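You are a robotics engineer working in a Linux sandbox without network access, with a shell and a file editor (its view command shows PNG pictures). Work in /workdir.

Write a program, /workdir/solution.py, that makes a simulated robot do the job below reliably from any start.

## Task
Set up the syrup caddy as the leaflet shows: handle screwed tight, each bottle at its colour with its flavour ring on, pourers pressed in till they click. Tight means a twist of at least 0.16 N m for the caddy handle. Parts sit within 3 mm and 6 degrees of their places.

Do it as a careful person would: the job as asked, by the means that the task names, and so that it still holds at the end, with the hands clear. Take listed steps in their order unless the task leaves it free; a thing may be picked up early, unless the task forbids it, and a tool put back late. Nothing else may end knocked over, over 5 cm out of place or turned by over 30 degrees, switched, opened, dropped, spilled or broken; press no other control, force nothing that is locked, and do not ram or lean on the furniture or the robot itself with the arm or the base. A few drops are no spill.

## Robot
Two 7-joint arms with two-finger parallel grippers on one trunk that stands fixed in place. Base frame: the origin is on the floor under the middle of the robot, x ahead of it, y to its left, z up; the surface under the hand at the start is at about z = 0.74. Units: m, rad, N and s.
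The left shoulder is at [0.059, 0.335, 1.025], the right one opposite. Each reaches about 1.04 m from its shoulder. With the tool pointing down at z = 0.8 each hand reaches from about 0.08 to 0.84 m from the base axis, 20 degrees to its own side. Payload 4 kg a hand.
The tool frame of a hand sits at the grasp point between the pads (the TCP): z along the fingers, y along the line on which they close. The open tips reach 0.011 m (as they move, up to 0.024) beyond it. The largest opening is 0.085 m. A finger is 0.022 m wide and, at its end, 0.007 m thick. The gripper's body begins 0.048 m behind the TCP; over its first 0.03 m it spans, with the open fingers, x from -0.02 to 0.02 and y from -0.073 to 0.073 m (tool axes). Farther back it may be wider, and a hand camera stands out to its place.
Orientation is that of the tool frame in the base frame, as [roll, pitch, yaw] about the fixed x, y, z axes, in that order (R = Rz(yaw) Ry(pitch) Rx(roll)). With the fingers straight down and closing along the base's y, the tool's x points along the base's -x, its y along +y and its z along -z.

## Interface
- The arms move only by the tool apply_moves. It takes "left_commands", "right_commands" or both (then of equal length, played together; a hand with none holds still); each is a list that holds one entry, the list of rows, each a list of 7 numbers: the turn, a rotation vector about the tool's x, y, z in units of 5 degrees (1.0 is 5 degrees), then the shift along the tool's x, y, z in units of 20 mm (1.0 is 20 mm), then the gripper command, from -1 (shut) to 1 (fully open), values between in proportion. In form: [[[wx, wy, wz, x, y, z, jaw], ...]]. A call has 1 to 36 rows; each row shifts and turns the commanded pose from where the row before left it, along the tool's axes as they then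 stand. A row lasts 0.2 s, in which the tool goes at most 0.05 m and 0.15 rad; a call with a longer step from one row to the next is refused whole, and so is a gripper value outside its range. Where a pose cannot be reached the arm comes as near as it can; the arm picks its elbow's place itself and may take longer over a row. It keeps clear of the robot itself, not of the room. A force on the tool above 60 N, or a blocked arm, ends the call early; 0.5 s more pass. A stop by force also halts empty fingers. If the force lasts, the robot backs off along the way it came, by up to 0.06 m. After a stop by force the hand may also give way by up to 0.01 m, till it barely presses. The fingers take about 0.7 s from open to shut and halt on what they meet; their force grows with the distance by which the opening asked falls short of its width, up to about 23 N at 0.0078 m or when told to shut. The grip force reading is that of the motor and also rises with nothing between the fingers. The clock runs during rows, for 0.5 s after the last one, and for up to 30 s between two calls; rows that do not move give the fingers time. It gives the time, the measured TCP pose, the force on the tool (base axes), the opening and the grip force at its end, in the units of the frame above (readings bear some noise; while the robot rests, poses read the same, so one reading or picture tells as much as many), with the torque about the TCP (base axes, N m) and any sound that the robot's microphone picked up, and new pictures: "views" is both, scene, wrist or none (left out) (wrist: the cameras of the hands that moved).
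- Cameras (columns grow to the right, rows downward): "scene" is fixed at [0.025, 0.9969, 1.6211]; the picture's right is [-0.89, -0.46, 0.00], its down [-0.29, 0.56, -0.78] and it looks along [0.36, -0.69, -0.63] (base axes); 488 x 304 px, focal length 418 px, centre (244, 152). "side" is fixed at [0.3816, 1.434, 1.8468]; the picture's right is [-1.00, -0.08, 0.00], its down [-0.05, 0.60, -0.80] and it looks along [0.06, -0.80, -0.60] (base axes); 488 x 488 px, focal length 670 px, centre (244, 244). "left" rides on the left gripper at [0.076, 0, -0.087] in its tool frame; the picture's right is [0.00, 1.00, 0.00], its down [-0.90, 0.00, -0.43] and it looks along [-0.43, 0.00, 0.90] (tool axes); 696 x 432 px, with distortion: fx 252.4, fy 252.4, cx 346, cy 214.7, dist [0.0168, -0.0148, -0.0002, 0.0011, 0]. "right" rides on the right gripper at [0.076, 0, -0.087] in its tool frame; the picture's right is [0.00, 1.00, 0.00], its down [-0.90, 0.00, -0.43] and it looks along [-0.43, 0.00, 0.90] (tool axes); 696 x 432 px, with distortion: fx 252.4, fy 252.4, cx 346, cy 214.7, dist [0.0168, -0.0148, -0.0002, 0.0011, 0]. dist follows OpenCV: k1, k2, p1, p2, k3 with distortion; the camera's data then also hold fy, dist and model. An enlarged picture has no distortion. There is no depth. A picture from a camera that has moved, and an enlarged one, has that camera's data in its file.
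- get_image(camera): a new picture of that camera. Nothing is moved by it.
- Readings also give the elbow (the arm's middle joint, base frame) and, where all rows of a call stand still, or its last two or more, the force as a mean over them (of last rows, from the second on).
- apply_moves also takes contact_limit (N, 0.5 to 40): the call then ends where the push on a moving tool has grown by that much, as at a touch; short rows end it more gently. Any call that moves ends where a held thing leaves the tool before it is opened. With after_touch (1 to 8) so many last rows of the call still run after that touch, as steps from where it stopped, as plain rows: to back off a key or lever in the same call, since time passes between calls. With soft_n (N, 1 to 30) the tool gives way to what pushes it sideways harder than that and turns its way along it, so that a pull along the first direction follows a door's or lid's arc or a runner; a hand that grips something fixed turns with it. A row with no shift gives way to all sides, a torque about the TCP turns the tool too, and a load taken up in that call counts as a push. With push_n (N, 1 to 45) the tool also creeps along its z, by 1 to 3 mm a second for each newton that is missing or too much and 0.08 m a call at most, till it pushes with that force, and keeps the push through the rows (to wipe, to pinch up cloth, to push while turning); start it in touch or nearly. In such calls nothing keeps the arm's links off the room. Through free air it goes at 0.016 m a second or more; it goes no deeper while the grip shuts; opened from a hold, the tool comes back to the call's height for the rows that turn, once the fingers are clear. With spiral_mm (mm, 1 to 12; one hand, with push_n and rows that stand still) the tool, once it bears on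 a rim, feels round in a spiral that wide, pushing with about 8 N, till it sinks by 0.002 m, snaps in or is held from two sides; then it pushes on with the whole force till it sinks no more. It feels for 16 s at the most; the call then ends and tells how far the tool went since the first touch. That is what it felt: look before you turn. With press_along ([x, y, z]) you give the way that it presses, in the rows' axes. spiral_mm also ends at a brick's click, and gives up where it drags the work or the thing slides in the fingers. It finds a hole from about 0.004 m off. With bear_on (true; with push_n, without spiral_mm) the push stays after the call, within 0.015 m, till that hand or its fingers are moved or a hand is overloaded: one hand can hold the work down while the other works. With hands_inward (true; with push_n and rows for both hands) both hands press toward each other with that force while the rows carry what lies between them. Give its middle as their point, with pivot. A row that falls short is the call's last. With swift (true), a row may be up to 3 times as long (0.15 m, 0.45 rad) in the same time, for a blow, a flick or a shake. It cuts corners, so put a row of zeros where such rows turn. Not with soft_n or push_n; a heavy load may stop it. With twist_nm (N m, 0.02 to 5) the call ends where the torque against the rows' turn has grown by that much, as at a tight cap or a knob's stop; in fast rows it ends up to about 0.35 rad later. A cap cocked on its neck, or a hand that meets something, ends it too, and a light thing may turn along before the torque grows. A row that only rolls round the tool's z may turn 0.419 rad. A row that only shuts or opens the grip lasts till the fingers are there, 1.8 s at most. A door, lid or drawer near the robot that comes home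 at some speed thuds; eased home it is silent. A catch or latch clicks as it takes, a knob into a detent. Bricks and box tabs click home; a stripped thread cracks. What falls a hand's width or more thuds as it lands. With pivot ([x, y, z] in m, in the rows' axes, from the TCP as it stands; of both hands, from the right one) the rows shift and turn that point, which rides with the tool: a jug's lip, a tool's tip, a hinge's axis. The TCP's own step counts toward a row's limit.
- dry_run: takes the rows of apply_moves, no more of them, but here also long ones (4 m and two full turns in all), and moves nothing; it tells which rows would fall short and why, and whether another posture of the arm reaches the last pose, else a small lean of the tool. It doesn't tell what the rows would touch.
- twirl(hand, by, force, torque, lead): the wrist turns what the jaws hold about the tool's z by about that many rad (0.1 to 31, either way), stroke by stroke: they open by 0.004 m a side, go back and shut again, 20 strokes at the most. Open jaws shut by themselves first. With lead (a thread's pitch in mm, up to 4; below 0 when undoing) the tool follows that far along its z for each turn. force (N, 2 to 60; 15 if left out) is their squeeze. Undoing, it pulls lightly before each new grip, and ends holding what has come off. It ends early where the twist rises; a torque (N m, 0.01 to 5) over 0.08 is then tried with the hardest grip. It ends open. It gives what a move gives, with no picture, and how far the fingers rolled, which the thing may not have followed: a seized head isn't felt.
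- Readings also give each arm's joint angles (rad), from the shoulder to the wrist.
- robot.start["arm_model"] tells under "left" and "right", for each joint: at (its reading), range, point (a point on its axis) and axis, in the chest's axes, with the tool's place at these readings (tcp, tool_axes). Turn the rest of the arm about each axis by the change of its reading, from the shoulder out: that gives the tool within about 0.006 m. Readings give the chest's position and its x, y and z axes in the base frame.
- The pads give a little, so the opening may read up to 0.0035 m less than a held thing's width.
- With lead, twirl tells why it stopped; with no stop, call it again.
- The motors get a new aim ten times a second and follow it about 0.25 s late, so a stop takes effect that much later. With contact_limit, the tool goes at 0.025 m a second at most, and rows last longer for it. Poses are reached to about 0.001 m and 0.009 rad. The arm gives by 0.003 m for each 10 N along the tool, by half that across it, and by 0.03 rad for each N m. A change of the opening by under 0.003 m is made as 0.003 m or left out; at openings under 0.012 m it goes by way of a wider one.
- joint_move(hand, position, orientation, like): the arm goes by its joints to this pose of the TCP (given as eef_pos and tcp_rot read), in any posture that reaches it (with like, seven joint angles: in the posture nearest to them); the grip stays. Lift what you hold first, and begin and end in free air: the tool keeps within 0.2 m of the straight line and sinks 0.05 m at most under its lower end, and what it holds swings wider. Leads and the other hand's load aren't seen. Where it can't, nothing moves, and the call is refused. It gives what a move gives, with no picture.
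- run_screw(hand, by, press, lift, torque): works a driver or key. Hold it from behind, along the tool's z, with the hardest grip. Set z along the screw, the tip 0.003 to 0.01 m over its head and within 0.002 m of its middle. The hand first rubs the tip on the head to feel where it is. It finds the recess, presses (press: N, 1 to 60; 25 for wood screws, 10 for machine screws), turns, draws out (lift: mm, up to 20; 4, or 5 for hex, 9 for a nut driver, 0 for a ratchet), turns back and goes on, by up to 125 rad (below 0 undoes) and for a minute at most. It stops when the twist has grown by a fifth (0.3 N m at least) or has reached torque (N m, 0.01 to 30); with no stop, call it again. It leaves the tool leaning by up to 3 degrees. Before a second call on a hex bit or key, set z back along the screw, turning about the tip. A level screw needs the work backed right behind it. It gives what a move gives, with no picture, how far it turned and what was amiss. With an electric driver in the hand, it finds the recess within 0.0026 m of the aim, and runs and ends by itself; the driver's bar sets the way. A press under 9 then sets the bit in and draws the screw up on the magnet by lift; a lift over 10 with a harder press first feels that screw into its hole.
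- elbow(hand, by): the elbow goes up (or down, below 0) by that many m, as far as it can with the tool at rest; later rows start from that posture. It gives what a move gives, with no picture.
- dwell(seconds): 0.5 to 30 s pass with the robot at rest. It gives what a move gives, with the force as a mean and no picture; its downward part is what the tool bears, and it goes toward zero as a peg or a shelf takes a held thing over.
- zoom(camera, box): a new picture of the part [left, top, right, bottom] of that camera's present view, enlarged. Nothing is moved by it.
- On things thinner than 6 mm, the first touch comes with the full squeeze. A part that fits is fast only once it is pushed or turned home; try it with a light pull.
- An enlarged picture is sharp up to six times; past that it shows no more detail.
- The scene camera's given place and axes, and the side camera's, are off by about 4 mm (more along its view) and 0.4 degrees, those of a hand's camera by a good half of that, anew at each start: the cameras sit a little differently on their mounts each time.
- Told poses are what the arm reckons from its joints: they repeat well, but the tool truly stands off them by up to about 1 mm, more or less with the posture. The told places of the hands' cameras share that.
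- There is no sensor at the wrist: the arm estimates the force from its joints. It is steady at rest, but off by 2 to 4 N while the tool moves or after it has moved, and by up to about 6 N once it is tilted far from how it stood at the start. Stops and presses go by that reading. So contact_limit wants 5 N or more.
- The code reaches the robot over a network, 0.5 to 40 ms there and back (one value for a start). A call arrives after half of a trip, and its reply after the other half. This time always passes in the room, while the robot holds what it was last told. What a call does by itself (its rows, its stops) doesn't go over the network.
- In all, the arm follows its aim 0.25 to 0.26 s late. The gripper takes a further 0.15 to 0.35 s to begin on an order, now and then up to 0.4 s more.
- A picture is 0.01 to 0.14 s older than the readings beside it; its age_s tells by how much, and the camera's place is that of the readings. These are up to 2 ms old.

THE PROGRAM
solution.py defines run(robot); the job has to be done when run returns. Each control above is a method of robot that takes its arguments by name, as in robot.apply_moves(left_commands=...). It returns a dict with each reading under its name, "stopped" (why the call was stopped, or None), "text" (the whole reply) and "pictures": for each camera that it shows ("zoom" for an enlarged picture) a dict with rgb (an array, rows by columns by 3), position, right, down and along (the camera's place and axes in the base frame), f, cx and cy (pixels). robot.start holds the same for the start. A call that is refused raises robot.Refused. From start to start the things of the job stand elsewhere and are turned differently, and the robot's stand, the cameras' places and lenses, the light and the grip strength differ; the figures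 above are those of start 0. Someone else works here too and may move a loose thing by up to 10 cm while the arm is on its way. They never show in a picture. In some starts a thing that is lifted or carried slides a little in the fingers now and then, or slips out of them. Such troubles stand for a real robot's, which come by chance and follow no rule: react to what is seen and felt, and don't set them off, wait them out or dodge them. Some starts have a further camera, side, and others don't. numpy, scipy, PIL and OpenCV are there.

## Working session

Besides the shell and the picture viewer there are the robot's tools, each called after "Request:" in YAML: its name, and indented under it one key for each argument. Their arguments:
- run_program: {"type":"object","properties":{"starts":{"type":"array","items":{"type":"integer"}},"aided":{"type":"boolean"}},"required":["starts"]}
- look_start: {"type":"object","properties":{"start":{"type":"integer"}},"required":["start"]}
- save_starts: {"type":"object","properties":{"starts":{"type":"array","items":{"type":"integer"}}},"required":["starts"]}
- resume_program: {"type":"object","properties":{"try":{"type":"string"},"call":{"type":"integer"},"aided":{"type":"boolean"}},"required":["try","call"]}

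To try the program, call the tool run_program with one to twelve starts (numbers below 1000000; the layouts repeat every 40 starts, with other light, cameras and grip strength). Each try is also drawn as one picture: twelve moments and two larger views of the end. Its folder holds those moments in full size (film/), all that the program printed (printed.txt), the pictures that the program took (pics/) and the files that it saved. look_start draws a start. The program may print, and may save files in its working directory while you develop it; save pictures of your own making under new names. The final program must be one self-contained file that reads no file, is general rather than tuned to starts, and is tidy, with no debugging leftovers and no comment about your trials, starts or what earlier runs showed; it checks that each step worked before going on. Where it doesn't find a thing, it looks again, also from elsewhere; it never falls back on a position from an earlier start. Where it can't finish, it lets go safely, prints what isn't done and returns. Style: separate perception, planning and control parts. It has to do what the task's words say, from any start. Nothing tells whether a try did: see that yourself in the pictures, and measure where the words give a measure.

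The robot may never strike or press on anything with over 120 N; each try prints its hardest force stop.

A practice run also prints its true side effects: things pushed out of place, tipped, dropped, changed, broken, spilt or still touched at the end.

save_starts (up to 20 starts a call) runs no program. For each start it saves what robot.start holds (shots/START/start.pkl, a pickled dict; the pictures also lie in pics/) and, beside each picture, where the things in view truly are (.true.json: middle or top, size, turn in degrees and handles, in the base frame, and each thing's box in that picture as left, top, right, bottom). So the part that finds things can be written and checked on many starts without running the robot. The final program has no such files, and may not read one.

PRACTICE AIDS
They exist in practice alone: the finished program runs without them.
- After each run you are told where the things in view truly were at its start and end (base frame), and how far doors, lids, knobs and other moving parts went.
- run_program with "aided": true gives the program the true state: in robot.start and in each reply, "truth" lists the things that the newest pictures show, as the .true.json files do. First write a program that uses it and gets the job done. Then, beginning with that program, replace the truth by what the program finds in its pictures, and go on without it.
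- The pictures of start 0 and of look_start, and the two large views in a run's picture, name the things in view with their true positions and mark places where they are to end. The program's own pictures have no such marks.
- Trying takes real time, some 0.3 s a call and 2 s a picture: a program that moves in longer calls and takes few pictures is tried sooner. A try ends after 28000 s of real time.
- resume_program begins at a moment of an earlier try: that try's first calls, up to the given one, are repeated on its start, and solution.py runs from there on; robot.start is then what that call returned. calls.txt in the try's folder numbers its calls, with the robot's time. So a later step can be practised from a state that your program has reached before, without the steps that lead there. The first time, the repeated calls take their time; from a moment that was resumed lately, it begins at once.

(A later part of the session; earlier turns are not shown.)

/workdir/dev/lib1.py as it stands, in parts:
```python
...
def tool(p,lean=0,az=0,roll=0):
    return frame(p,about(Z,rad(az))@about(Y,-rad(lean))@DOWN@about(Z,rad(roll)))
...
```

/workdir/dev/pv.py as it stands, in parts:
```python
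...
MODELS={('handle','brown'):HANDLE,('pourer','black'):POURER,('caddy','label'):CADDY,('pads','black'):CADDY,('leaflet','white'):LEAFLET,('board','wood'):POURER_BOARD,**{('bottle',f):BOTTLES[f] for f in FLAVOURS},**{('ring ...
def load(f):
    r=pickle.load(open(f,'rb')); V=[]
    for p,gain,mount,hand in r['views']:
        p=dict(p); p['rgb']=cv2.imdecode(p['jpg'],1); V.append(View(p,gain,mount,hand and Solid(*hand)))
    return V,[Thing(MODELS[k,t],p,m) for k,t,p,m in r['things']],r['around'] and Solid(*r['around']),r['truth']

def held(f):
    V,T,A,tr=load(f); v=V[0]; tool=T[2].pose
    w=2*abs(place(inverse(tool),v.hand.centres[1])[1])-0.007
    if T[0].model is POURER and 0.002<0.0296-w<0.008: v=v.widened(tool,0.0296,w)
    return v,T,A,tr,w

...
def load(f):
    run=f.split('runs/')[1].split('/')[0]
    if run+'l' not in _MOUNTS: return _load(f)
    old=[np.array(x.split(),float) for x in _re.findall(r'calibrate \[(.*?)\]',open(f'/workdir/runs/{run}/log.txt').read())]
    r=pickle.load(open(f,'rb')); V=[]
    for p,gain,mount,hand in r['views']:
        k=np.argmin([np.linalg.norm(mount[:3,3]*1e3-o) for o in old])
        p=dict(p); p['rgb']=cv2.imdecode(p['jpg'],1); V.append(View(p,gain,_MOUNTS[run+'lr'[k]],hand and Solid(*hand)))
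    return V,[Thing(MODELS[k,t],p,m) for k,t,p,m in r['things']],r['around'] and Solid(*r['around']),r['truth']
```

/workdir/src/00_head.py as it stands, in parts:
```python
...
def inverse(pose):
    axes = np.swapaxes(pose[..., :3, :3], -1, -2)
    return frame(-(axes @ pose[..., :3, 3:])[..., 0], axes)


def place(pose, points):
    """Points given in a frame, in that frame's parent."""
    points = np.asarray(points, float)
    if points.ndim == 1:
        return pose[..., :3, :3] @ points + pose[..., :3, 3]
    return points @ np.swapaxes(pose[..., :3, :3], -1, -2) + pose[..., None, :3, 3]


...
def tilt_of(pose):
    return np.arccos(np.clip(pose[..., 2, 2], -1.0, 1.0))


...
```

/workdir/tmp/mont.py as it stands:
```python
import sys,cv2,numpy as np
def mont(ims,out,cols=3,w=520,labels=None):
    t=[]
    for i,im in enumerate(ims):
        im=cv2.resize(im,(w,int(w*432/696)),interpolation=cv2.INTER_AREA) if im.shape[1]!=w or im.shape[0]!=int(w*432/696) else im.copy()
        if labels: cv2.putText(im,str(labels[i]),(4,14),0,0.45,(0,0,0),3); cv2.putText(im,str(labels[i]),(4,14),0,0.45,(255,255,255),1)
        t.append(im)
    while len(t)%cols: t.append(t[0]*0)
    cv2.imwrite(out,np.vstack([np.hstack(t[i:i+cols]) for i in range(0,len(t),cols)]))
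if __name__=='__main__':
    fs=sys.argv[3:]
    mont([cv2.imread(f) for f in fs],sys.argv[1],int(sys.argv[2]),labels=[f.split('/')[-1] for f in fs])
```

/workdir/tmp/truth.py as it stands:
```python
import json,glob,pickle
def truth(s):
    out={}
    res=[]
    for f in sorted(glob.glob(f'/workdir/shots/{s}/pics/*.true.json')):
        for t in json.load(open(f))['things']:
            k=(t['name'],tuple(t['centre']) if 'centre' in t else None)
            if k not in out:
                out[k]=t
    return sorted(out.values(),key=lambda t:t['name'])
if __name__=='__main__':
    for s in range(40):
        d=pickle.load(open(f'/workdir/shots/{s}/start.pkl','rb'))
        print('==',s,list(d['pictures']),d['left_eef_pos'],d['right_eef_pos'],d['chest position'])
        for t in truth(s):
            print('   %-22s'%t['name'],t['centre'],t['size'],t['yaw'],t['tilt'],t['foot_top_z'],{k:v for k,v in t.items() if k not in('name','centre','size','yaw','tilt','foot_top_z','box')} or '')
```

Request:
run_program:
  starts: [3,4,5,7,10,12,13,14,15,16,18,20]
  aided: true

```text
start 3: the program ran to its end; ended at 1252 s after 506 calls; force stops 0; side effects: none; picture: runs/020_start3/film.png
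truly, at the start (base frame, m): grape syrup bottle middle [0.686, 0.248, 0.809], turned -91.0 degrees; grape flavour ring middle [0.534, -0.199, 0.758], turned -135.0 degrees; mint syrup bottle middle [0.543, 0.42, 0.809], turned -85.0 degrees; mint flavour ring middle [0.633, -0.382, 0.747], turned -74.0 degrees; lemon syrup bottle middle [0.688, 0.38, 0.809], turned -91.0 degrees; lemon flavour ring middle [0.584, -0.122, 0.758], turned 2.0 degrees; cherry syrup bottle middle [0.458, 0.233, 0.798], turned -174.0 degrees; cherry flavour ring middle [0.492, -0.272, 0.747], turned -49.0 degrees; caddy handle middle [0.629, 0.315, 0.831], turned -91.0 degrees; pourer middle [0.713, -0.05, 0.755], turned 179.0 degrees; pourer middle [0.713, -0.2, 0.787], turned 150.0 degrees; pourer middle [0.718, -0.3, 0.787], turned -48.0 degrees; pourer middle [0.72, -0.366, 0.776], turned -47.0 degrees; bottle board middle [0.629, 0.315, 0.752], turned -91.0 degrees; syrup caddy middle [0.58, 0.05, 0.762], turned -90.0 degrees; pourer board middle [0.625, -0.218, 0.754], turned -90.0 degrees
truly, at the end (base frame, m): grape syrup bottle middle [0.586, 0.146, 0.818], turned -120.0 degrees; grape flavour ring middle [0.586, 0.146, 0.85], turned -72.0 degrees; mint syrup bottle middle [0.585, 0.09, 0.818], turned -95.0 degrees; mint flavour ring middle [0.585, 0.09, 0.85], turned -17.0 degrees; lemon syrup bottle middle [0.584, 0.011, 0.818], turned -143.0 degrees; lemon flavour ring middle [0.584, 0.011, 0.85], turned 43.0 degrees; cherry syrup bottle middle [0.583, -0.046, 0.818], turned -63.0 degrees; cherry flavour ring middle [0.583, -0.046, 0.85], turned 12.0 degrees; caddy handle middle [0.585, 0.05, 0.84], turned -92.0 degrees; pourer middle [0.583, -0.046, 0.895], turned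 -94.0 degrees; pourer middle [0.585, 0.09, 0.895], turned -91.0 degrees; pourer middle [0.584, 0.011, 0.895], turned -92.0 degrees; pourer middle [0.586, 0.146, 0.895], turned -92.0 degrees; bottle board middle [0.629, 0.315, 0.752], turned -91.0 degrees; pourer board middle [0.625, -0.218, 0.754], turned -90.0 degrees; cocktail napkin middle [0.405, 0.698, 0.755], its own corners [[0.382, 0.72, 0.744], [0.371, 0.82, 0.741], [0.394, 0.636, 0.773], [0.487, 0.652, 0.74]], 32% lying open
The caddy is set up.

start 4: the program ran to its end; ended at 1327 s after 560 calls; force stops 0; side effects: none; picture: runs/020_start4/film.png
truly, at the start (base frame, m): grape syrup bottle middle [0.711, 0.224, 0.809], turned 137.0 degrees; grape flavour ring middle [0.468, -0.202, 0.747], turned -66.0 degrees; mint syrup bottle middle [0.469, 0.501, 0.762], turned 37.0 degrees; mint flavour ring middle [0.571, -0.394, 0.747], turned 41.0 degrees; lemon syrup bottle middle [0.683, 0.384, 0.809], turned -90.0 degrees; lemon flavour ring middle [0.577, -0.126, 0.758], turned -137.0 degrees; cherry syrup bottle middle [0.488, 0.226, 0.798], turned -153.0 degrees; cherry flavour ring middle [0.551, -0.226, 0.758], turned 140.0 degrees; caddy handle middle [0.625, 0.318, 0.831], turned -90.0 degrees; pourer middle [0.7, -0.152, 0.788], turned -95.0 degrees; pourer middle [0.696, -0.206, 0.788], turned -95.0 degrees; pourer middle [0.691, -0.26, 0.788], turned -95.0 degrees; pourer middle [0.811, -0.338, 0.755], turned 88.0 degrees; pourer board middle [0.638, -0.228, 0.754], turned -95.0 degrees; syrup caddy middle [0.58, 0.05, 0.762], turned -90.0 degrees; bottle board middle [0.625, 0.318, 0.752], turned -90.0 degrees
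truly, at the end (base frame, m): grape syrup bottle middle [0.588, 0.147, 0.818], turned 152.0 degrees; grape flavour ring middle [0.588, 0.148, 0.85], turned 169.0 degrees; mint syrup bottle middle [0.588, 0.092, 0.818], turned 120.0 degrees; mint flavour ring middle [0.588, 0.092, 0.85], turned 80.0 degrees; lemon syrup bottle middle [0.587, 0.011, 0.818], turned -100.0 degrees; lemon flavour ring middle [0.587, 0.011, 0.85], turned -167.0 degrees; cherry syrup bottle middle [0.588, -0.046, 0.818], turned -144.0 degrees; cherry flavour ring middle [0.588, -0.046, 0.85], turned -144.0 degrees; caddy handle middle [0.588, 0.051, 0.84], turned -89.0 degrees; pourer middle [0.588, 0.147, 0.895], turned -90.0 degrees; pourer middle [0.587, 0.011, 0.895], turned -90.0 degrees; pourer middle [0.588, 0.092, 0.895], turned -89.0 degrees; pourer middle [0.588, -0.046, 0.895], turned -89.0 degrees; bottle board middle [0.625, 0.318, 0.752], turned -90.0 degrees; pourer board middle [0.639, -0.228, 0.754], turned -95.0 degrees; cocktail napkin middle [0.405, 0.698, 0.755], its own corners [[0.382, 0.72, 0.744], [0.371, 0.82, 0.741], [0.394, 0.636, 0.773], [0.487, 0.652, 0.74]], 32% lying open
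grape ring: the grape ring would not go in
The caddy is set up.

start 5: the program ran to its end; ended at 1153 s after 470 calls; force stops 0; side effects: none; picture: runs/020_start5/film.png
truly, at the start (base frame, m): grape syrup bottle middle [0.724, 0.304, 0.809], turned 149.0 degrees; grape flavour ring middle [0.557, -0.137, 0.758], turned -88.0 degrees; mint syrup bottle middle [0.487, 0.47, 0.798], turned 114.0 degrees; mint flavour ring middle [0.632, -0.21, 0.758], turned 110.0 degrees; lemon syrup bottle middle [0.69, 0.455, 0.809], turned -89.0 degrees; lemon flavour ring middle [0.605, -0.082, 0.758], turned -88.0 degrees; cherry syrup bottle middle [0.455, 0.322, 0.762], turned -90.0 degrees; cherry flavour ring middle [0.491, -0.168, 0.747], turned -125.0 degrees; caddy handle middle [0.633, 0.388, 0.831], turned -89.0 degrees; pourer middle [0.716, -0.065, 0.787], turned 41.0 degrees; pourer middle [0.737, -0.118, 0.776], turned -33.0 degrees; pourer middle [0.685, -0.187, 0.788], turned -88.0 degrees; pourer middle [0.669, -0.332, 0.776], turned -145.0 degrees; syrup caddy middle [0.58, 0.1, 0.762], turned -90.0 degrees; pourer board middle [0.629, -0.162, 0.754], turned -88.0 degrees; bottle board middle [0.633, 0.388, 0.752], turned -89.0 degrees
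truly, at the end (base frame, m): grape syrup bottle middle [0.587, 0.196, 0.818], turned 143.0 degrees; grape flavour ring middle [0.587, 0.196, 0.85], turned -67.0 degrees; mint syrup bottle middle [0.587, 0.14, 0.818], turned 109.0 degrees; mint flavour ring middle [0.587, 0.14, 0.85], turned 76.0 degrees; lemon syrup bottle middle [0.587, 0.06, 0.818], turned -90.0 degrees; lemon flavour ring middle [0.587, 0.06, 0.85], turned -64.0 degrees; cherry syrup bottle middle [0.587, 0.004, 0.818], turned -176.0 degrees; cherry flavour ring middle [0.587, 0.004, 0.85], turned -96.0 degrees; caddy handle middle [0.587, 0.1, 0.84], turned -142.0 degrees; pourer middle [0.587, 0.196, 0.895], turned -91.0 degrees; pourer middle [0.587, 0.004, 0.895], turned -91.0 degrees; pourer middle [0.587, 0.06, 0.895], turned -91.0 degrees; pourer middle [0.587, 0.14, 0.895], turned -90.0 degrees; bottle board middle [0.633, 0.388, 0.752], turned -89.0 degrees
The caddy is set up.

start 7: the program ran to its end; ended at 1128 s after 477 calls; force stops 0; side effects: none; picture: runs/020_start7/film.png
truly, at the start (base frame, m): grape syrup bottle middle [0.662, 0.352, 0.809], turned -71.0 degrees; grape flavour ring middle [0.485, -0.142, 0.758], turned 81.0 degrees; mint syrup bottle middle [0.4, 0.417, 0.762], turned 90.0 degrees; mint flavour ring middle [0.52, -0.302, 0.758], turned -128.0 degrees; lemon syrup bottle middle [0.633, 0.44, 0.809], turned -89.0 degrees; lemon flavour ring middle [0.546, -0.122, 0.758], turned -92.0 degrees; cherry syrup bottle middle [0.432, 0.309, 0.798], turned -83.0 degrees; cherry flavour ring middle [0.492, -0.228, 0.758], turned -92.0 degrees; caddy handle middle [0.576, 0.373, 0.831], turned -89.0 degrees; pourer middle [0.606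, -0.102, 0.787], turned -171.0 degrees; pourer middle [0.715, -0.154, 0.776], turned -48.0 degrees; pourer middle [0.619, -0.232, 0.788], turned -92.0 degrees; pourer middle [0.67, -0.295, 0.776], turned 104.0 degrees; pourer board middle [0.565, -0.204, 0.754], turned -92.0 degrees; bottle board middle [0.576, 0.373, 0.752], turned -89.0 degrees; syrup caddy middle [0.53, 0.1, 0.762], turned -90.0 degrees
truly, at the end (base frame, m): grape syrup bottle middle [0.537, 0.197, 0.818], turned -113.0 degrees; grape flavour ring middle [0.537, 0.197, 0.85], turned 89.0 degrees; mint syrup bottle middle [0.537, 0.14, 0.818], turned 154.0 degrees; mint flavour ring middle [0.537, 0.14, 0.85], turned -147.0 degrees; lemon syrup bottle middle [0.537, 0.06, 0.818], turned -98.0 degrees; lemon flavour ring middle [0.537, 0.06, 0.85], turned -75.0 degrees; cherry syrup bottle middle [0.537, 0.005, 0.818], turned -151.0 degrees; cherry flavour ring middle [0.537, 0.005, 0.85], turned -101.0 degrees; caddy handle middle [0.538, 0.1, 0.84], turned -91.0 degrees; pourer middle [0.537, 0.14, 0.895], turned -89.0 degrees; pourer middle [0.537, 0.005, 0.895], turned -89.0 degrees; pourer middle [0.537, 0.06, 0.895], turned -90.0 degrees; pourer middle [0.537, 0.196, 0.895], turned -91.0 degrees; bottle board middle [0.576, 0.373, 0.752], turned -89.0 degrees; pourer board middle [0.565, -0.204, 0.754], turned -92.0 degrees; syrup caddy middle [0.531, 0.1, 0.762], turned -90.0 degrees
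mint bottle: joint_move was refused: it found no way there; nothing moved
The caddy is set up.

start 10: the program ran to its end; ended at 1249 s after 507 calls; force stops 0; side effects: none; picture: runs/020_start10/film.png
truly, at the start (base frame, m): grape syrup bottle middle [0.633, 0.169, 0.809], turned 1.0 degrees; grape flavour ring middle [0.523, -0.243, 0.758], turned 147.0 degrees; mint syrup bottle middle [0.524, 0.41, 0.798], turned -50.0 degrees; mint flavour ring middle [0.59, -0.418, 0.747], turned -161.0 degrees; lemon syrup bottle middle [0.615, 0.319, 0.809], turned -91.0 degrees; lemon flavour ring middle [0.589, -0.187, 0.758], turned 3.0 degrees; cherry syrup bottle middle [0.462, 0.184, 0.809], turned -16.0 degrees; cherry flavour ring middle [0.462, -0.312, 0.755], turned -152.0 degrees; caddy handle middle [0.556, 0.255, 0.831], turned -91.0 degrees; pourer middle [0.737, -0.238, 0.75], turned -63.0 degrees; pourer middle [0.626, -0.236, 0.788], turned -91.0 degrees; pourer middle [0.699, -0.325, 0.776], turned 13.0 degrees; pourer middle [0.664, -0.384, 0.776], turned 110.0 degrees; syrup caddy middle [0.53, 0.0, 0.762], turned -90.0 degrees; pourer board middle [0.571, -0.263, 0.754], turned -91.0 degrees; bottle board middle [0.556, 0.255, 0.752], turned -91.0 degrees
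truly, at the end (base frame, m): grape syrup bottle middle [0.538, 0.096, 0.818], turned 2.0 degrees; grape flavour ring middle [0.538, 0.096, 0.85], turned 128.0 degrees; mint syrup bottle middle [0.537, 0.04, 0.818], turned -87.0 degrees; mint flavour ring middle [0.537, 0.04, 0.85], turned -109.0 degrees; lemon syrup bottle middle [0.537, -0.04, 0.818], turned -98.0 degrees; lemon flavour ring middle [0.537, -0.04, 0.85], turned -70.0 degrees; cherry syrup bottle middle [0.537, -0.096, 0.818], turned -107.0 degrees; cherry flavour ring middle [0.537, -0.096, 0.85], turned 96.0 degrees; caddy handle middle [0.537, 0.0, 0.84], turned -85.0 degrees; pourer middle [0.537, -0.096, 0.895], turned -91.0 degrees; pourer middle [0.537, 0.04, 0.895], turned -89.0 degrees; pourer middle [0.538, 0.096, 0.895], turned -88.0 degrees; pourer middle [0.537, -0.04, 0.895], turned -90.0 degrees; bottle board middle [0.556, 0.255, 0.752], turned -91.0 degrees; pourer board middle [0.571, -0.263, 0.754], turned -91.0 degrees; cocktail napkin middle [0.355, 0.648, 0.755], its own corners [[0.332, 0.67, 0.744], [0.321, 0.77, 0.741], [0.344, 0.586, 0.773], [0.437, 0.602, 0.74]], 32% lying open
The caddy is set up.

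start 12: the program ran to its end; ended at 1384 s after 593 calls; force stops 0; side effects: none; picture: runs/020_start12/film.png
truly, at the start (base frame, m): grape syrup bottle middle [0.726, 0.308, 0.809], turned -150.0 degrees; grape flavour ring middle [0.566, -0.194, 0.758], turned -96.0 degrees; mint syrup bottle middle [0.541, 0.482, 0.762], turned 3.0 degrees; mint flavour ring middle [0.615, -0.27, 0.758], turned 86.0 degrees; lemon syrup bottle middle [0.69, 0.389, 0.809], turned -84.0 degrees; lemon flavour ring middle [0.622, -0.146, 0.758], turned -96.0 degrees; cherry syrup bottle middle [0.625, 0.259, 0.809], turned -13.0 degrees; cherry flavour ring middle [0.56, -0.248, 0.758], turned -96.0 degrees; caddy handle middle [0.639, 0.318, 0.831], turned -84.0 degrees; pourer middle [0.745, -0.085, 0.776], turned 60.0 degrees; pourer middle [0.814, -0.206, 0.75], turned -100.0 degrees; pourer middle [0.686, -0.262, 0.788], turned -96.0 degrees; pourer middle [0.803, -0.318, 0.776], turned -162.0 degrees; syrup caddy middle [0.63, 0.05, 0.762], turned -90.0 degrees; bottle board middle [0.639, 0.318, 0.752], turned -84.0 degrees; pourer board middle [0.635, -0.229, 0.754], turned -96.0 degrees
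truly, at the end (base frame, m): grape syrup bottle middle [0.637, 0.147, 0.818], turned -145.0 degrees; grape flavour ring middle [0.637, 0.147, 0.85], turned -72.0 degrees; mint syrup bottle middle [0.637, 0.091, 0.818], turned 126.0 degrees; mint flavour ring middle [0.637, 0.091, 0.85], turned 64.0 degrees; lemon syrup bottle middle [0.637, 0.012, 0.818], turned 60.0 degrees; lemon flavour ring middle [0.636, 0.012, 0.85], turned 71.0 degrees; cherry syrup bottle middle [0.636, -0.044, 0.818], turned -97.0 degrees; cherry flavour ring middle [0.636, -0.044, 0.85], turned -133.0 degrees; caddy handle middle [0.637, 0.051, 0.84], turned -83.0 degrees; pourer middle [0.637, 0.012, 0.895], turned -90.0 degrees; pourer middle [0.636, -0.044, 0.895], turned -90.0 degrees; pourer middle [0.637, 0.091, 0.895], turned -89.0 degrees; pourer middle [0.637, 0.147, 0.895], turned -91.0 degrees; bottle board middle [0.639, 0.318, 0.752], turned -84.0 degrees; pourer board middle [0.635, -0.229, 0.754], turned -96.0 degrees; cocktail napkin middle [0.455, 0.698, 0.755], its own corners [[0.432, 0.72, 0.744], [0.421, 0.82, 0.741], [0.444, 0.636, 0.773], [0.537, 0.652, 0.74]], 32% lying open
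grape ring: the arm did not arrive: stopped (left hand): the held thing left the tool; the commanded pose is now the measured one
grape pourer: no way was found to put the pourer 3 in its place
cherry pourer: no way was found to put the pourer 2 in its place
cherry pourer: the arm did not arrive: stopped (left hand): the held thing left the tool; the commanded pose is now the measured one
The caddy is set up.

start 13: the program ran to its end; ended at 1122 s after 469 calls; force stops 0; side effects: none; picture: runs/020_start13/film.png
truly, at the start (base frame, m): grape syrup bottle middle [0.642, 0.33, 0.809], turned 13.0 degrees; grape flavour ring middle [0.459, -0.146, 0.758], turned 48.0 degrees; mint syrup bottle middle [0.463, 0.5, 0.798], turned -90.0 degrees; mint flavour ring middle [0.578, -0.337, 0.747], turned -156.0 degrees; lemon syrup bottle middle [0.633, 0.434, 0.809], turned -90.0 degrees; lemon flavour ring middle [0.537, -0.083, 0.758], turned -94.0 degrees; cherry syrup bottle middle [0.505, 0.272, 0.809], turned -160.0 degrees; cherry flavour ring middle [0.49, -0.252, 0.758], turned 119.0 degrees; caddy handle middle [0.575, 0.368, 0.831], turned -90.0 degrees; pourer middle [0.66, -0.012, 0.751], turned -58.0 degrees; pourer middle [0.67, -0.136, 0.776], turned 163.0 degrees; pourer middle [0.713, -0.237, 0.776], turned -109.0 degrees; pourer middle [0.672, -0.337, 0.776], turned -60.0 degrees; pourer board middle [0.553, -0.165, 0.754], turned -94.0 degrees; syrup caddy middle [0.53, 0.1, 0.762], turned -90.0 degrees; bottle board middle [0.575, 0.368, 0.752], turned -90.0 degrees
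truly, at the end (base frame, m): grape syrup bottle middle [0.537, 0.196, 0.818], turned -17.0 degrees; grape flavour ring middle [0.537, 0.196, 0.85], turned 84.0 degrees; mint syrup bottle middle [0.537, 0.141, 0.818], turned -133.0 degrees; mint flavour ring middle [0.537, 0.141, 0.85], turned -148.0 degrees; lemon syrup bottle middle [0.537, 0.06, 0.818], turned -136.0 degrees; lemon flavour ring middle [0.537, 0.06, 0.85], turned -91.0 degrees; cherry syrup bottle middle [0.538, 0.004, 0.818], turned 92.0 degrees; cherry flavour ring middle [0.538, 0.004, 0.85], turned 2.0 degrees; caddy handle middle [0.537, 0.1, 0.84], turned -81.0 degrees; pourer middle [0.538, 0.004, 0.895], turned -89.0 degrees; pourer middle [0.537, 0.141, 0.895], turned -90.0 degrees; pourer middle [0.537, 0.196, 0.895], turned -90.0 degrees; pourer middle [0.537, 0.06, 0.895], turned -89.0 degrees; bottle board middle [0.575, 0.368, 0.752], turned -90.0 degrees; pourer board middle [0.553, -0.165, 0.754], turned -94.0 degrees; syrup caddy middle [0.53, 0.1, 0.762], turned -90.0 degrees
The caddy is set up.

start 14: the program ran to its end; ended at 1030 s after 435 calls; force stops 0; side effects: none; picture: runs/020_start14/film.png
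truly, at the start (base frame, m): grape syrup bottle middle [0.677, 0.124, 0.798], turned -92.0 degrees; grape flavour ring middle [0.41, -0.246, 0.747], turned -124.0 degrees; mint syrup bottle middle [0.431, 0.284, 0.798], turned -14.0 degrees; mint flavour ring middle [0.577, -0.4, 0.756], turned 70.0 degrees; lemon syrup bottle middle [0.633, 0.334, 0.809], turned -90.0 degrees; lemon flavour ring middle [0.552, -0.195, 0.758], turned -34.0 degrees; cherry syrup bottle middle [0.559, 0.172, 0.809], turned 166.0 degrees; cherry flavour ring middle [0.453, -0.362, 0.747], turned -130.0 degrees; caddy handle middle [0.575, 0.268, 0.831], turned -90.0 degrees; pourer middle [0.621, -0.193, 0.787], turned 151.0 degrees; pourer middle [0.64, -0.266, 0.788], turned -94.0 degrees; pourer middle [0.637, -0.32, 0.788], turned -94.0 degrees; pourer middle [0.66, -0.397, 0.787], turned 154.0 degrees; syrup caddy middle [0.53, 0.0, 0.762], turned -90.0 degrees; pourer board middle [0.584, -0.289, 0.754], turned -94.0 degrees; bottle board middle [0.575, 0.268, 0.752], turned -90.0 degrees
truly, at the end (base frame, m): grape syrup bottle middle [0.535, 0.098, 0.818], turned -91.0 degrees; grape flavour ring middle [0.535, 0.098, 0.85], turned -161.0 degrees; mint syrup bottle middle [0.536, 0.042, 0.818], turned -9.0 degrees; mint flavour ring middle [0.536, 0.042, 0.85], turned 100.0 degrees; lemon syrup bottle middle [0.537, -0.038, 0.818], turned -90.0 degrees; lemon flavour ring middle [0.537, -0.038, 0.85], turned -2.0 degrees; cherry syrup bottle middle [0.538, -0.093, 0.818], turned 176.0 degrees; cherry flavour ring middle [0.537, -0.093, 0.85], turned -63.0 degrees; caddy handle middle [0.537, 0.002, 0.84], turned -90.0 degrees; pourer middle [0.536, 0.042, 0.895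], turned -90.0 degrees; pourer middle [0.535, 0.098, 0.895], turned -89.0 degrees; pourer middle [0.537, -0.038, 0.895], turned -90.0 degrees; pourer middle [0.538, -0.093, 0.895], turned -92.0 degrees; pourer board middle [0.583, -0.289, 0.754], turned -94.0 degrees; bottle board middle [0.575, 0.268, 0.752], turned -90.0 degrees; cocktail napkin middle [0.355, 0.648, 0.755], its own corners [[0.332, 0.67, 0.744], [0.321, 0.77, 0.741], [0.344, 0.586, 0.773], [0.437, 0.602, 0.74]], 32% lying open
The caddy is set up.

start 15: the program ran to its end; ended at 1251 s after 527 calls; force stops 0; side effects: none; picture: runs/020_start15/film.png
truly, at the start (base frame, m): grape syrup bottle middle [0.628, 0.334, 0.809], turned 167.0 degrees; grape flavour ring middle [0.44, -0.133, 0.747], turned -2.0 degrees; mint syrup bottle middle [0.53, 0.447, 0.809], turned 72.0 degrees; mint flavour ring middle [0.527, -0.287, 0.754], turned 164.0 degrees; lemon syrup bottle middle [0.626, 0.425, 0.809], turned -101.0 degrees; lemon flavour ring middle [0.553, -0.087, 0.758], turned -90.0 degrees; cherry syrup bottle middle [0.442, 0.299, 0.809], turned 48.0 degrees; cherry flavour ring middle [0.503, -0.195, 0.758], turned -90.0 degrees; caddy handle middle [0.556, 0.371, 0.831], turned -101.0 degrees; pourer middle [0.607, -0.094, 0.787], turned -123.0 degrees; pourer middle [0.733, -0.145, 0.755], turned -86.0 degrees; pourer middle [0.664, -0.212, 0.787], turned 149.0 degrees; pourer middle [0.602, -0.305, 0.776], turned -2.0 degrees; pourer board middle [0.575, -0.168, 0.754], turned -90.0 degrees; syrup caddy middle [0.53, 0.1, 0.762], turned -90.0 degrees; bottle board middle [0.556, 0.371, 0.752], turned -101.0 degrees
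truly, at the end (base frame, m): grape syrup bottle middle [0.537, 0.197, 0.818], turned 166.0 degrees; grape flavour ring middle [0.537, 0.197, 0.85], turned 11.0 degrees; mint syrup bottle middle [0.537, 0.141, 0.818], turned 66.0 degrees; mint flavour ring middle [0.537, 0.141, 0.85], turned 164.0 degrees; lemon syrup bottle middle [0.536, 0.061, 0.818], turned -98.0 degrees; lemon flavour ring middle [0.536, 0.06, 0.85], turned -108.0 degrees; cherry syrup bottle middle [0.538, 0.005, 0.818], turned -26.0 degrees; cherry flavour ring middle [0.538, 0.005, 0.85], turned -113.0 degrees; caddy handle middle [0.537, 0.101, 0.84], turned -138.0 degrees; pourer middle [0.536, 0.06, 0.895], turned -90.0 degrees; pourer middle [0.538, 0.005, 0.895], turned -90.0 degrees; pourer middle [0.537, 0.197, 0.895], turned -92.0 degrees; pourer middle [0.537, 0.141, 0.895], turned -89.0 degrees; bottle board middle [0.556, 0.371, 0.752], turned -101.0 degrees; pourer board middle [0.575, -0.168, 0.754], turned -90.0 degrees; syrup caddy middle [0.53, 0.101, 0.762], turned -90.0 degrees
mint bottle: the mint bottle slipped out of the fingers
cherry pourer: the arm did not arrive: stopped (right hand): the held thing left the tool; the commanded pose is now the measured one
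The caddy is set up.

start 16: the program ran to its end; ended at 1417 s after 592 calls; force stops 0; side effects: none; picture: runs/020_start16/film.png
truly, at the start (base frame, m): grape syrup bottle middle [0.683, 0.294, 0.809], turned 99.0 degrees; grape flavour ring middle [0.552, -0.153, 0.758], turned -110.0 degrees; mint syrup bottle middle [0.47, 0.515, 0.762], turned -138.0 degrees; mint flavour ring middle [0.562, -0.271, 0.758], turned -110.0 degrees; lemon syrup bottle middle [0.687, 0.432, 0.809], turned -84.0 degrees; lemon flavour ring middle [0.618, -0.119, 0.758], turned -110.0 degrees; cherry syrup bottle middle [0.481, 0.339, 0.798], turned -118.0 degrees; cherry flavour ring middle [0.517, -0.212, 0.758], turned 98.0 degrees; caddy handle middle [0.636, 0.36, 0.831], turned -84.0 degrees; pourer middle [0.699, -0.106, 0.776], turned -5.0 degrees; pourer middle [0.783, -0.237, 0.75], turned -126.0 degrees; pourer middle [0.782, -0.173, 0.776], turned -108.0 degrees; pourer middle [0.598, -0.322, 0.776], turned -42.0 degrees; syrup caddy middle [0.58, 0.1, 0.762], turned -90.0 degrees; pourer board middle [0.61, -0.203, 0.754], turned -110.0 degrees; bottle board middle [0.636, 0.36, 0.752], turned -84.0 degrees
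truly, at the end (base frame, m): grape syrup bottle middle [0.587, 0.196, 0.818], turned 73.0 degrees; grape flavour ring middle [0.587, 0.196, 0.85], turned -98.0 degrees; mint syrup bottle middle [0.586, 0.139, 0.818], turned -56.0 degrees; mint flavour ring middle [0.586, 0.139, 0.85], turned 169.0 degrees; lemon syrup bottle middle [0.585, 0.059, 0.818], turned -169.0 degrees; lemon flavour ring middle [0.585, 0.059, 0.85], turned -172.0 degrees; cherry syrup bottle middle [0.582, 0.003, 0.818], turned 168.0 degrees; cherry flavour ring middle [0.582, 0.003, 0.85], turned 123.0 degrees; caddy handle middle [0.585, 0.099, 0.84], turned -85.0 degrees; pourer middle [0.585, 0.059, 0.895], turned -93.0 degrees; pourer middle [0.582, 0.003, 0.895], turned -93.0 degrees; pourer middle [0.587, 0.196, 0.895], turned -92.0 degrees; pourer middle [0.586, 0.139, 0.895], turned -91.0 degrees; bottle board middle [0.636, 0.36, 0.752], turned -84.0 degrees; pourer board middle [0.61, -0.203, 0.754], turned -110.0 degrees
mint ring: the mint ring is no longer where it was
The caddy is set up.

start 18: the program ran to its end; ended at 1334 s after 539 calls; force stops 0; side effects: none; picture: runs/020_start18/film.png
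truly, at the start (base frame, m): grape syrup bottle middle [0.668, 0.199, 0.798], turned 94.0 degrees; grape flavour ring middle [0.525, -0.163, 0.758], turned -102.0 degrees; mint syrup bottle middle [0.489, 0.428, 0.798], turned -37.0 degrees; mint flavour ring middle [0.546, -0.309, 0.756], turned -30.0 degrees; lemon syrup bottle middle [0.687, 0.453, 0.809], turned -83.0 degrees; lemon flavour ring middle [0.622, -0.106, 0.758], turned -106.0 degrees; cherry syrup bottle middle [0.463, 0.339, 0.762], turned 97.0 degrees; cherry flavour ring middle [0.482, -0.257, 0.758], turned 143.0 degrees; caddy handle middle [0.638, 0.381, 0.831], turned -83.0 degrees; pourer middle [0.685, -0.132, 0.787], turned -172.0 degrees; pourer middle [0.77, -0.155, 0.776], turned -34.0 degrees; pourer middle [0.746, -0.217, 0.776], turned -171.0 degrees; pourer middle [0.681, -0.413, 0.755], turned -64.0 degrees; pourer board middle [0.59, -0.203, 0.754], turned -102.0 degrees; syrup caddy middle [0.58, 0.1, 0.762], turned -90.0 degrees; bottle board middle [0.638, 0.381, 0.752], turned -83.0 degrees
truly, at the end (base frame, m): grape syrup bottle middle [0.587, 0.197, 0.818], turned 74.0 degrees; grape flavour ring middle [0.587, 0.197, 0.85], turned -83.0 degrees; mint syrup bottle middle [0.588, 0.141, 0.818], turned -99.0 degrees; mint flavour ring middle [0.588, 0.141, 0.85], turned -54.0 degrees; lemon syrup bottle middle [0.588, 0.061, 0.818], turned -129.0 degrees; lemon flavour ring middle [0.588, 0.061, 0.85], turned -176.0 degrees; cherry syrup bottle middle [0.588, 0.005, 0.818], turned 6.0 degrees; cherry flavour ring middle [0.588, 0.005, 0.85], turned -169.0 degrees; caddy handle middle [0.588, 0.101, 0.84], turned -105.0 degrees; pourer middle [0.588, 0.141, 0.895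], turned -90.0 degrees; pourer middle [0.587, 0.197, 0.895], turned -88.0 degrees; pourer middle [0.588, 0.061, 0.895], turned -89.0 degrees; pourer middle [0.588, 0.005, 0.895], turned -90.0 degrees; bottle board middle [0.638, 0.381, 0.752], turned -83.0 degrees; pourer board middle [0.59, -0.204, 0.754], turned -102.0 degrees
lemon ring: the lemon ring is no longer where it was
The caddy is set up.

start 20: the program ran to its end; ended at 1181 s after 459 calls; force stops 0; side effects: none; picture: runs/020_start20/film.png
truly, at the start (base frame, m): grape syrup bottle middle [0.751, 0.249, 0.809], turned -19.0 degrees; grape flavour ring middle [0.609, -0.274, 0.758], turned -102.0 degrees; mint syrup bottle middle [0.548, 0.368, 0.798], turned -72.0 degrees; mint flavour ring middle [0.597, -0.408, 0.756], turned -138.0 degrees; lemon syrup bottle middle [0.733, 0.334, 0.809], turned -96.0 degrees; lemon flavour ring middle [0.65, -0.211, 0.758], turned -137.0 degrees; cherry syrup bottle middle [0.492, 0.219, 0.762], turned 81.0 degrees; cherry flavour ring middle [0.555, -0.327, 0.758], turned 73.0 degrees; caddy handle middle [0.668, 0.275, 0.831], turned -96.0 degrees; pourer middle [0.742, -0.138, 0.776], turned -76.0 degrees; pourer middle [0.745, -0.307, 0.787], turned -176.0 degrees; pourer middle [0.824, -0.302, 0.776], turned 81.0 degrees; pourer middle [0.809, -0.366, 0.776], turned -18.0 degrees; syrup caddy middle [0.63, 0.0, 0.762], turned -90.0 degrees; bottle board middle [0.668, 0.275, 0.752], turned -96.0 degrees; pourer board middle [0.647, -0.307, 0.754], turned -106.0 degrees
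truly, at the end (base frame, m): grape syrup bottle middle [0.638, 0.096, 0.818], turned -11.0 degrees; grape flavour ring middle [0.639, 0.097, 0.85], turned -108.0 degrees; mint syrup bottle middle [0.637, 0.041, 0.818], turned -67.0 degrees; mint flavour ring middle [0.637, 0.041, 0.85], turned -92.0 degrees; lemon syrup bottle middle [0.637, -0.04, 0.818], turned -153.0 degrees; lemon flavour ring middle [0.637, -0.04, 0.85], turned -113.0 degrees; cherry syrup bottle middle [0.637, -0.096, 0.818], turned -38.0 degrees; cherry flavour ring middle [0.637, -0.096, 0.85], turned 52.0 degrees; caddy handle middle [0.638, 0.0, 0.84], turned -129.0 degrees; pourer middle [0.637, 0.041, 0.895], turned -90.0 degrees; pourer middle [0.637, -0.04, 0.895], turned -90.0 degrees; pourer middle [0.637, -0.096, 0.895], turned -89.0 degrees; pourer middle [0.638, 0.096, 0.895], turned -88.0 degrees; cocktail napkin middle [0.455, 0.648, 0.755], its own corners [[0.432, 0.67, 0.744], [0.421, 0.77, 0.741], [0.444, 0.586, 0.773], [0.537, 0.602, 0.74]], 32% lying open; pourer board middle [0.647, -0.307, 0.754], turned -106.0 degrees; bottle board middle [0.668, 0.275, 0.752], turned -96.0 degrees
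The caddy is set up.
```

```bash
cd /workdir; grep -n "TROUBLE\|ABORT\|END\|MOVED" runs/020_start*/log.txt | sed 's/runs\/020_//; s/\/log.txt//' | cut -c1-170; grep -B42 -A3 "would not go in" runs/020_start4/log.txt | grep -v "caddy/lab" | cut -c1-200
```

```text
start10:423:1248.8 #507  END MB 258 cpu 114 wall 1902
start12:224: 709.9 #262    !! TROUBLE in travel the arm did not arrive: stopped (left hand): the held thing left the tool; the commanded pose is now the measured one
start12:356:1059.3 #448    !! TROUBLE in put no way was found to put the pourer 3 in its place
start12:410:1201.2 #505    !! TROUBLE in put no way was found to put the pourer 2 in its place
start12:439:1244.0 #531    !! TROUBLE in travel the arm did not arrive: stopped (left hand): the held thing left the tool; the commanded pose is now the measured one
start12:457:1278.3 #547    !! TROUBLE in travel joint_move was refused: it found no way there; nothing moved
start12:505:1383.8 #592  END MB 259 cpu 124 wall 2079
start13:386:1121.7 #469  END MB 258 cpu 112 wall 1791
start14:376:1030.3 #435  END MB 258 cpu 103 wall 1611
start15:82: 352.7 #84     !! TROUBLE in pick the mint bottle slipped out of the fingers
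start15:365:1052.1 #443    !! TROUBLE in travel the arm did not arrive: stopped (right hand): the held thing left the tool; the commanded pose is now the measured one
start15:445:1251.5 #527  END MB 259 cpu 116 wall 1918
start16:193: 661.4 #224    !! TROUBLE in pick the mint ring is no longer where it was
start16:480:1416.6 #592  END MB 258 cpu 122 wall 2093
start18:216: 775.4 #273    !! TROUBLE in pick the lemon ring is no longer where it was
start18:219: 777.8 #274   MOVED lemon flavour ring [ 0.612 -0.16   0.758] -> [ 0.605 -0.197  0.758] tilt 0
start18:430:1333.8 #539  END MB 258 cpu 123 wall 1982
start20:351:1114.9 #429    !! TROUBLE in travel joint_move was refused: it found no way there; nothing moved
start20:353:1121.1 #431    !! TROUBLE in travel joint_move was refused: it found no way there; nothing moved
start20:393:1180.7 #457  END MB 258 cpu 107 wall 1821
start3:423:1251.9 #506  END MB 258 cpu 113 wall 1914
start4:263: 785.4 #302    !! TROUBLE in put the grape ring would not go in
start4:483:1326.5 #560  END MB 258 cpu 117 wall 2042
start5:404:1153.2 #470  END MB 259 cpu 108 wall 1769
start7:97: 424.4 #107   !! TROUBLE in travel joint_move was refused: it found no way there; nothing moved
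start7:99: 428.7 #108   !! TROUBLE in travel joint_move was refused: it found no way there; nothing moved
start7:101: 431.2 #109   !! TROUBLE in travel joint_move was refused: it found no way there; nothing moved
start7:412:1128.0 #474  END MB 258 cpu 111 wall 1778
 699.0 #262    . apply l {'contact_limit': 7} [ 0.4671 -0.2006  0.765 ] F [-0.2, 0.3, 3.6] Tz 0.12 w 0.0533 0.1 
 699.7 #263    . apply l {'contact_limit': 7} [ 0.4685 -0.2011  0.7653] F [1.0, 1.6, 3.0] Tz 0.07 w 0.0533 0.1 
 702.9 #266    = fit_held ring/gra m0.76 [ 0.4696 -0.2002  0.782 ] t0 h0 ERR[ 0.6  1.8 -1. ] t0 y24 d[-0.9 -1.1  0.2] 0.4deg 
 702.9 #266   > put 
 702.9 #266    = placing left h0.009 at [0.588 0.146 0.871] lean 0 cam+0.0 out [0.    0.    0.055] 
 702.9 #266    = route 2 legs 
 707.1 #269    = fit_held ring/gra m0.53 [0.5873 0.1494 0.9087] t12 h-50 ERR[-0.7  3.4 -5.3] t1 y50 d[-2.8 -0.2 -1.7] 11.7deg 
 708.6 #271    . apply l {'contact_limit': 9} [0.5857 0.1473 0.9173] F [-0.1, -0.6, 2.5] Tz 0.06 w 0.0403 34.5 
 708.6 #272    = fit_held ring/gra m0.51 [0.5863 0.1488 0.9026] t49 h-51 ERR[-0.7  2.8 -7.4] t12 y51 d[-6.7 -0.1 -6.6] 48.8deg 
 708.6 #273    = placing left h0.009 at [0.588 0.159 0.862] lean 61 cam+0.9 out [0.    0.    0.055] 
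 709.7 #274    = route 2 legs 
 715.9 #277    = fit_held ring/gra m0.46 [0.5872 0.148  0.9069] t0 h-19 ERR[ 0.2 -3.  -7.1] t61 y11 d[-0.3  0.3 -0.1] 0.1deg 
 717.2 #279    . apply l {'contact_limit': 9} [0.5871 0.1579 0.909 ] F [1.3, 0.4, 0.5] Tz 0.23 w 0.0403 34.7 
 717.2 #280    = fit_held ring/gra m0.46 [0.5861 0.1478 0.8987] t1 h-20 ERR[ 0.1 -3.2 -6.3] t61 y12 d[-0.1  0.  -0.4] 0.1deg 
 718.5 #282    . apply l {'contact_limit': 7} [0.5881 0.1569 0.9013] F [-1.4, 1.2, -0.6] Tz 0.51 w 0.0403 34.4 
 720.0 #283    . apply l {'contact_limit': 7} [0.5883 0.1558 0.8998] F [-1.0, -0.4, 0.0] Tz 0.47 w 0.0403 34.5 stopped in row 5 (left hand): touch
 721.2 #284    . apply l {'contact_limit': 7} [0.5883 0.1563 0.8996] F [-0.6, 0.3, 1.5] Tz 0.43 w 0.0403 34.2 stopped in row 4 (left hand): touch
 721.2 #284    = _lower 37.8 mm 
 738.3 #285    . apply l {'push_n': 9, 'spiral_mm': 4} [0.5879 0.1546 0.8988] F [1.0, -1.5, 7.6] Tz 0.09 w 0.0403 34.3 the left tool went since the first touch: [-0.0004, -0.0012, -0.0006]
 739.6 #286    . apply l {'contact_limit': 7} [0.5885 0.155  0.8991] F [-1.5, -1.3, 1.6] Tz 0.41 w 0.0403 34.1 stopped in row 4 (left hand): touch
 739.6 #286    = _lower 37.3 mm 
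 740.5 #288    = fit_held ring/gra m0.47 [0.587  0.1464 0.8986] t0 h-19 ERR[ 0.  -3.6 -6.4] t61 y11 d[ 0.4  0.3 -0.3] 0.1deg 
 741.8 #290    . apply l {'contact_limit': 7} [0.5879 0.1564 0.9009] F [-1.6, 0.1, 1.1] Tz 0.51 w 0.0403 34.3 
 743.2 #291    . apply l {'contact_limit': 7} [0.5884 0.156  0.8994] F [-1.0, 0.0, 1.4] Tz 0.4 w 0.0403 33.8 stopped in row 5 (left hand): touch
 744.6 #292    . apply l {'contact_limit': 7} [0.5883 0.156  0.8994] F [0.0, -1.0, 0.7] Tz 0.24 w 0.0403 34.8 stopped in row 4 (left hand): touch
 744.6 #292    = _lower 38.3 mm 
 761.7 #293    . apply l {'push_n': 9, 'spiral_mm': 4} [0.5879 0.1559 0.899 ] F [0.2, -1.8, 7.9] Tz 0.22 w 0.0403 34.3 the left tool went since the first touch: [-0.0004, -0.0002, -0.0004]
 763.0 #294    . apply l {'contact_limit': 7} [0.588  0.1561 0.8991] F [0.0, 0.7, 2.3] Tz 0.32 w 0.0403 33.9 stopped in row 4 (left hand): touch
 763.0 #294    = _lower 38.0 mm 
 763.7 #296    = fit_held ring/gra m0.46 [0.5869 0.1476 0.8985] t0 h-19 ERR[-0.1 -2.4 -5.5] t61 y12 d[ 0.6  0.2 -0.4] 0.1deg 
 765.0 #298    . apply l {'contact_limit': 7} [0.588  0.1571 0.9002] F [-0.3, -0.7, 0.2] Tz 0.25 w 0.0403 34.5 
 766.4 #299    . apply l {'contact_limit': 7} [0.5881 0.1559 0.8995] F [-0.4, -0.9, 0.6] Tz 0.19 w 0.0403 34.4 stopped in row 4 (left hand): touch
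 766.4 #299    = _lower 39.2 mm 
 783.5 #300    . apply l {'push_n': 9, 'spiral_mm': 4} [0.5883 0.1555 0.8991] F [-0.7, -2.2, 7.8] Tz 0.34 w 0.0403 34.1 the left tool went since the first touch: [0.0002, -0.0004, -0.0003]
 784.6 #301    . apply l {'contact_limit': 7} [0.5884 0.1553 0.8991] F [0.6, -0.6, 2.7] Tz 0.24 w 0.0403 33.9 stopped in row 3 (left hand): touch
 784.6 #301    = _lower 38.8 mm 
 785.4 #302    !! TROUBLE in put the grape ring would not go in
 785.4 #302  > make_safe 
 787.7 #303   . apply l {'contact_limit': 9} [0.5884 0.1568 0.9474] F [-2.1, -0.6, 0.5] Tz 0.52 w 0.0403 34.8 
 787.7 #303   > set_down 
```

```bash
cd /workdir && cat tmp/show.py; ls runs/020_start4/fits | grep -E "^2(66|69|72|77)"; export OMP_NUM_THREADS=1; python tmp/show.py 020_start4 2 266 269 272 277
```

```text
exec(open('/workdir/dev/pv.py').read())
run=sys.argv[1]; ims=[]; lab=[]
for n in sys.argv[3:]:
    raw=n.endswith('r'); n=n.rstrip('r')
    fs=sorted(glob.glob(f'/workdir/runs/{run}/fits/{int(n):03d}_*.pkl')); L=[load(f) for f in fs]
    for i,v in enumerate(L[0][0]):
        img=draw(v,[])
        for V,T,A,_ in L if not raw else []:
            if T: img=draw(v,[(T[1].model,T[1].pose)],A,img)
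        ims.append(img); lab.append(n)
c=int(sys.argv[2]); mont(ims,'/workdir/tmp/m.png',c,696 if c<3 else 520,labels=lab)
266_held.pkl
269_held.pkl
272_held.pkl
277_held.pkl
```

View /workdir/tmp/m.png

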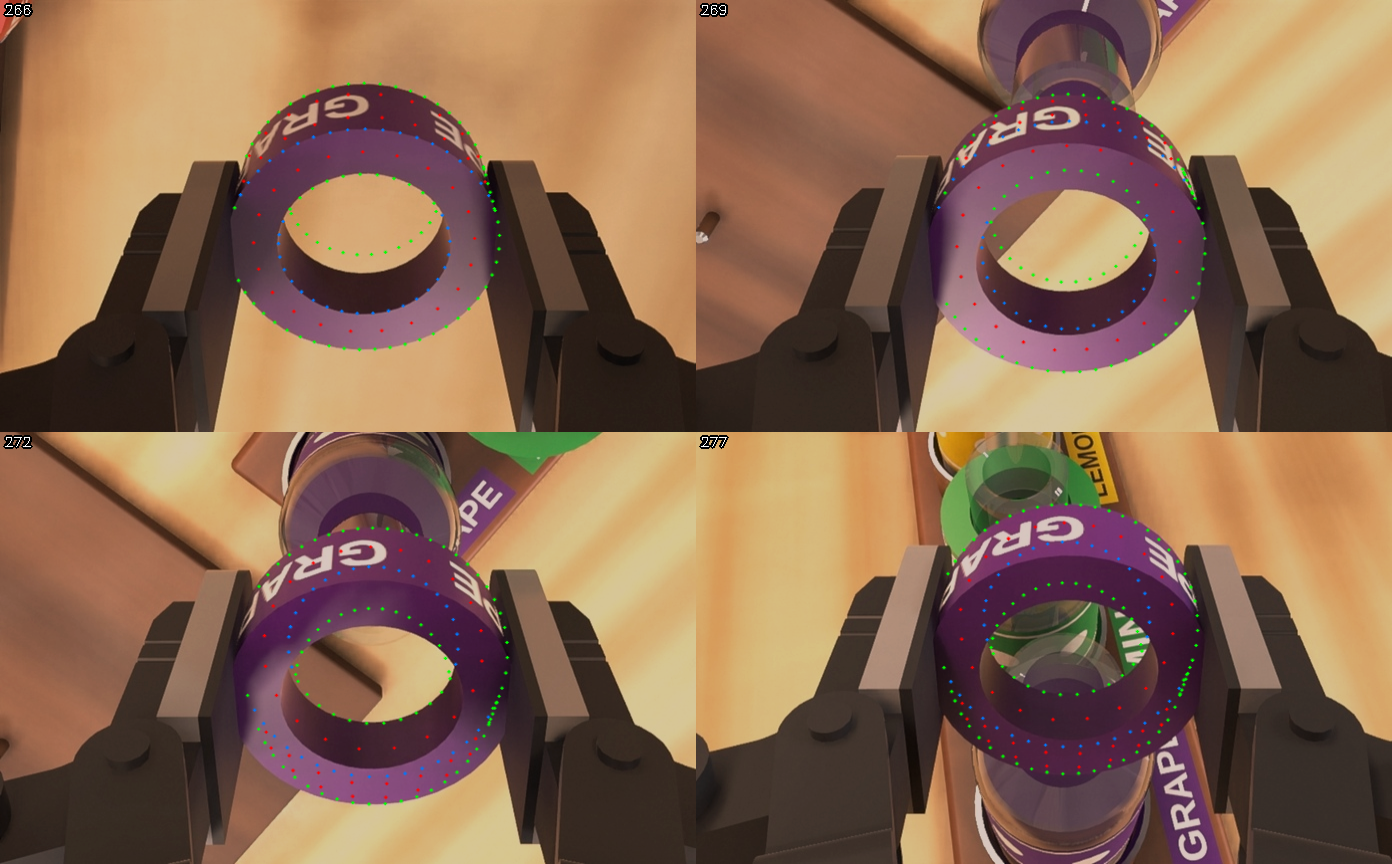

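```bash
cd /workdir && cat > tmp/t25.py <<'EOF'
exec(open('/workdir/dev/pv.py').read())
_H = {'handle': 0.08, 'bottle': 0.058, 'ring': 0.0075, 'pourer': 0.036}
def tn(m): return {'handle': 'caddy handle', 'bottle': m.tone + ' syrup bottle', 'ring': m.tone + ' flavour ring', 'pourer': 'pourer'}[m.kind]
for run in sorted(glob.glob('/workdir/runs/0[12][09]_start*')):
    last=None
    for f in sorted(glob.glob(run+'/fits/*held.pkl')):
        r=pickle.load(open(f,'rb')); (k,t,p0,_),(_,_,p1,m),(_,_,tool,_)=r['things']; M=MODELS[k,t]; n=int(f.split('/')[-1][:3])
        c=place(p1,_H[k]*Z); tt=[x for x in r['truth'] if x['name']==tn(M)]
        if not tt: continue
        x=min(tt,key=lambda x:np.linalg.norm(c-x['centre'])); loc=place(inverse(tool),np.array(x['centre']))*1e3; est=place(inverse(tool),c)*1e3
        if last and last[0]==(k,t) and n-last[1]<9 and np.linalg.norm((loc-last[2])[[0,2]])>3.5 and k in('ring','pourer','handle'):
            print(run[-11:],n,k,t[:3],'true',last[2].round(0),'->',loc.round(0),'est',est.round(0),'down',(-tool[2,:3]).round(1),'tilt',last[3],x['tilt'],'est %.0f m%.2f'%(np.degrees(tilt_of(p1)),m))
        last=((k,t),n,loc,x['tilt'])
EOF
export OMP_NUM_THREADS=1; python tmp/t25.py; python - <<'EOF'
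import pickle,glob
r=pickle.load(open('/workdir/runs/020_start4/fits/272_held.pkl','rb'))
print([x for x in r['truth'] if 'grape fl' in x['name']])
EOF
```

```text
019_start37 451 pourer bla true [ 1.  1. 12.] -> [ 0. -1. 22.] est [-0. -2. 20.] down [-0.  0.  1.] tilt 2 12 est 4 m0.36
020_start14 318 pourer bla true [ 1. -1.  8.] -> [ 0.  0. 11.] est [-0. -1. 13.] down [-0.  0.  1.] tilt 2 0 est 1 m0.77
020_start15 461 pourer bla true [15.  1. 22.] -> [ 9.  0. 22.] est [10.  0. 20.] down [-1.  0.  0.] tilt 90 3 est 2 m0.82
/020_start4 269 ring gra true [ 1. -0. 18.] -> [ 1.  0. 12.] est [-2. -1. 17.] down [-0. -0.  1.] tilt 0 1 est 12 m0.53
/020_start4 272 ring gra true [ 1.  0. 12.] -> [ 0. -0.  8.] est [-4. -1. 14.] down [-0.2 -0.   1. ] tilt 1 12 est 49 m0.51
/020_start7 452 pourer bla true [0. 0. 7.] -> [ 0. -0. 12.] est [-1. -2. 12.] down [-0. -0.  1.] tilt 0 0 est 0 m0.80
[{'name': 'grape flavour ring', 'centre': [0.587, 0.146, 0.91], 'size': [0.041, 0.041, 0.015], 'yaw': -39.0, 'tilt': 12, 'foot_top_z': [0.898, 0.922]}]
```

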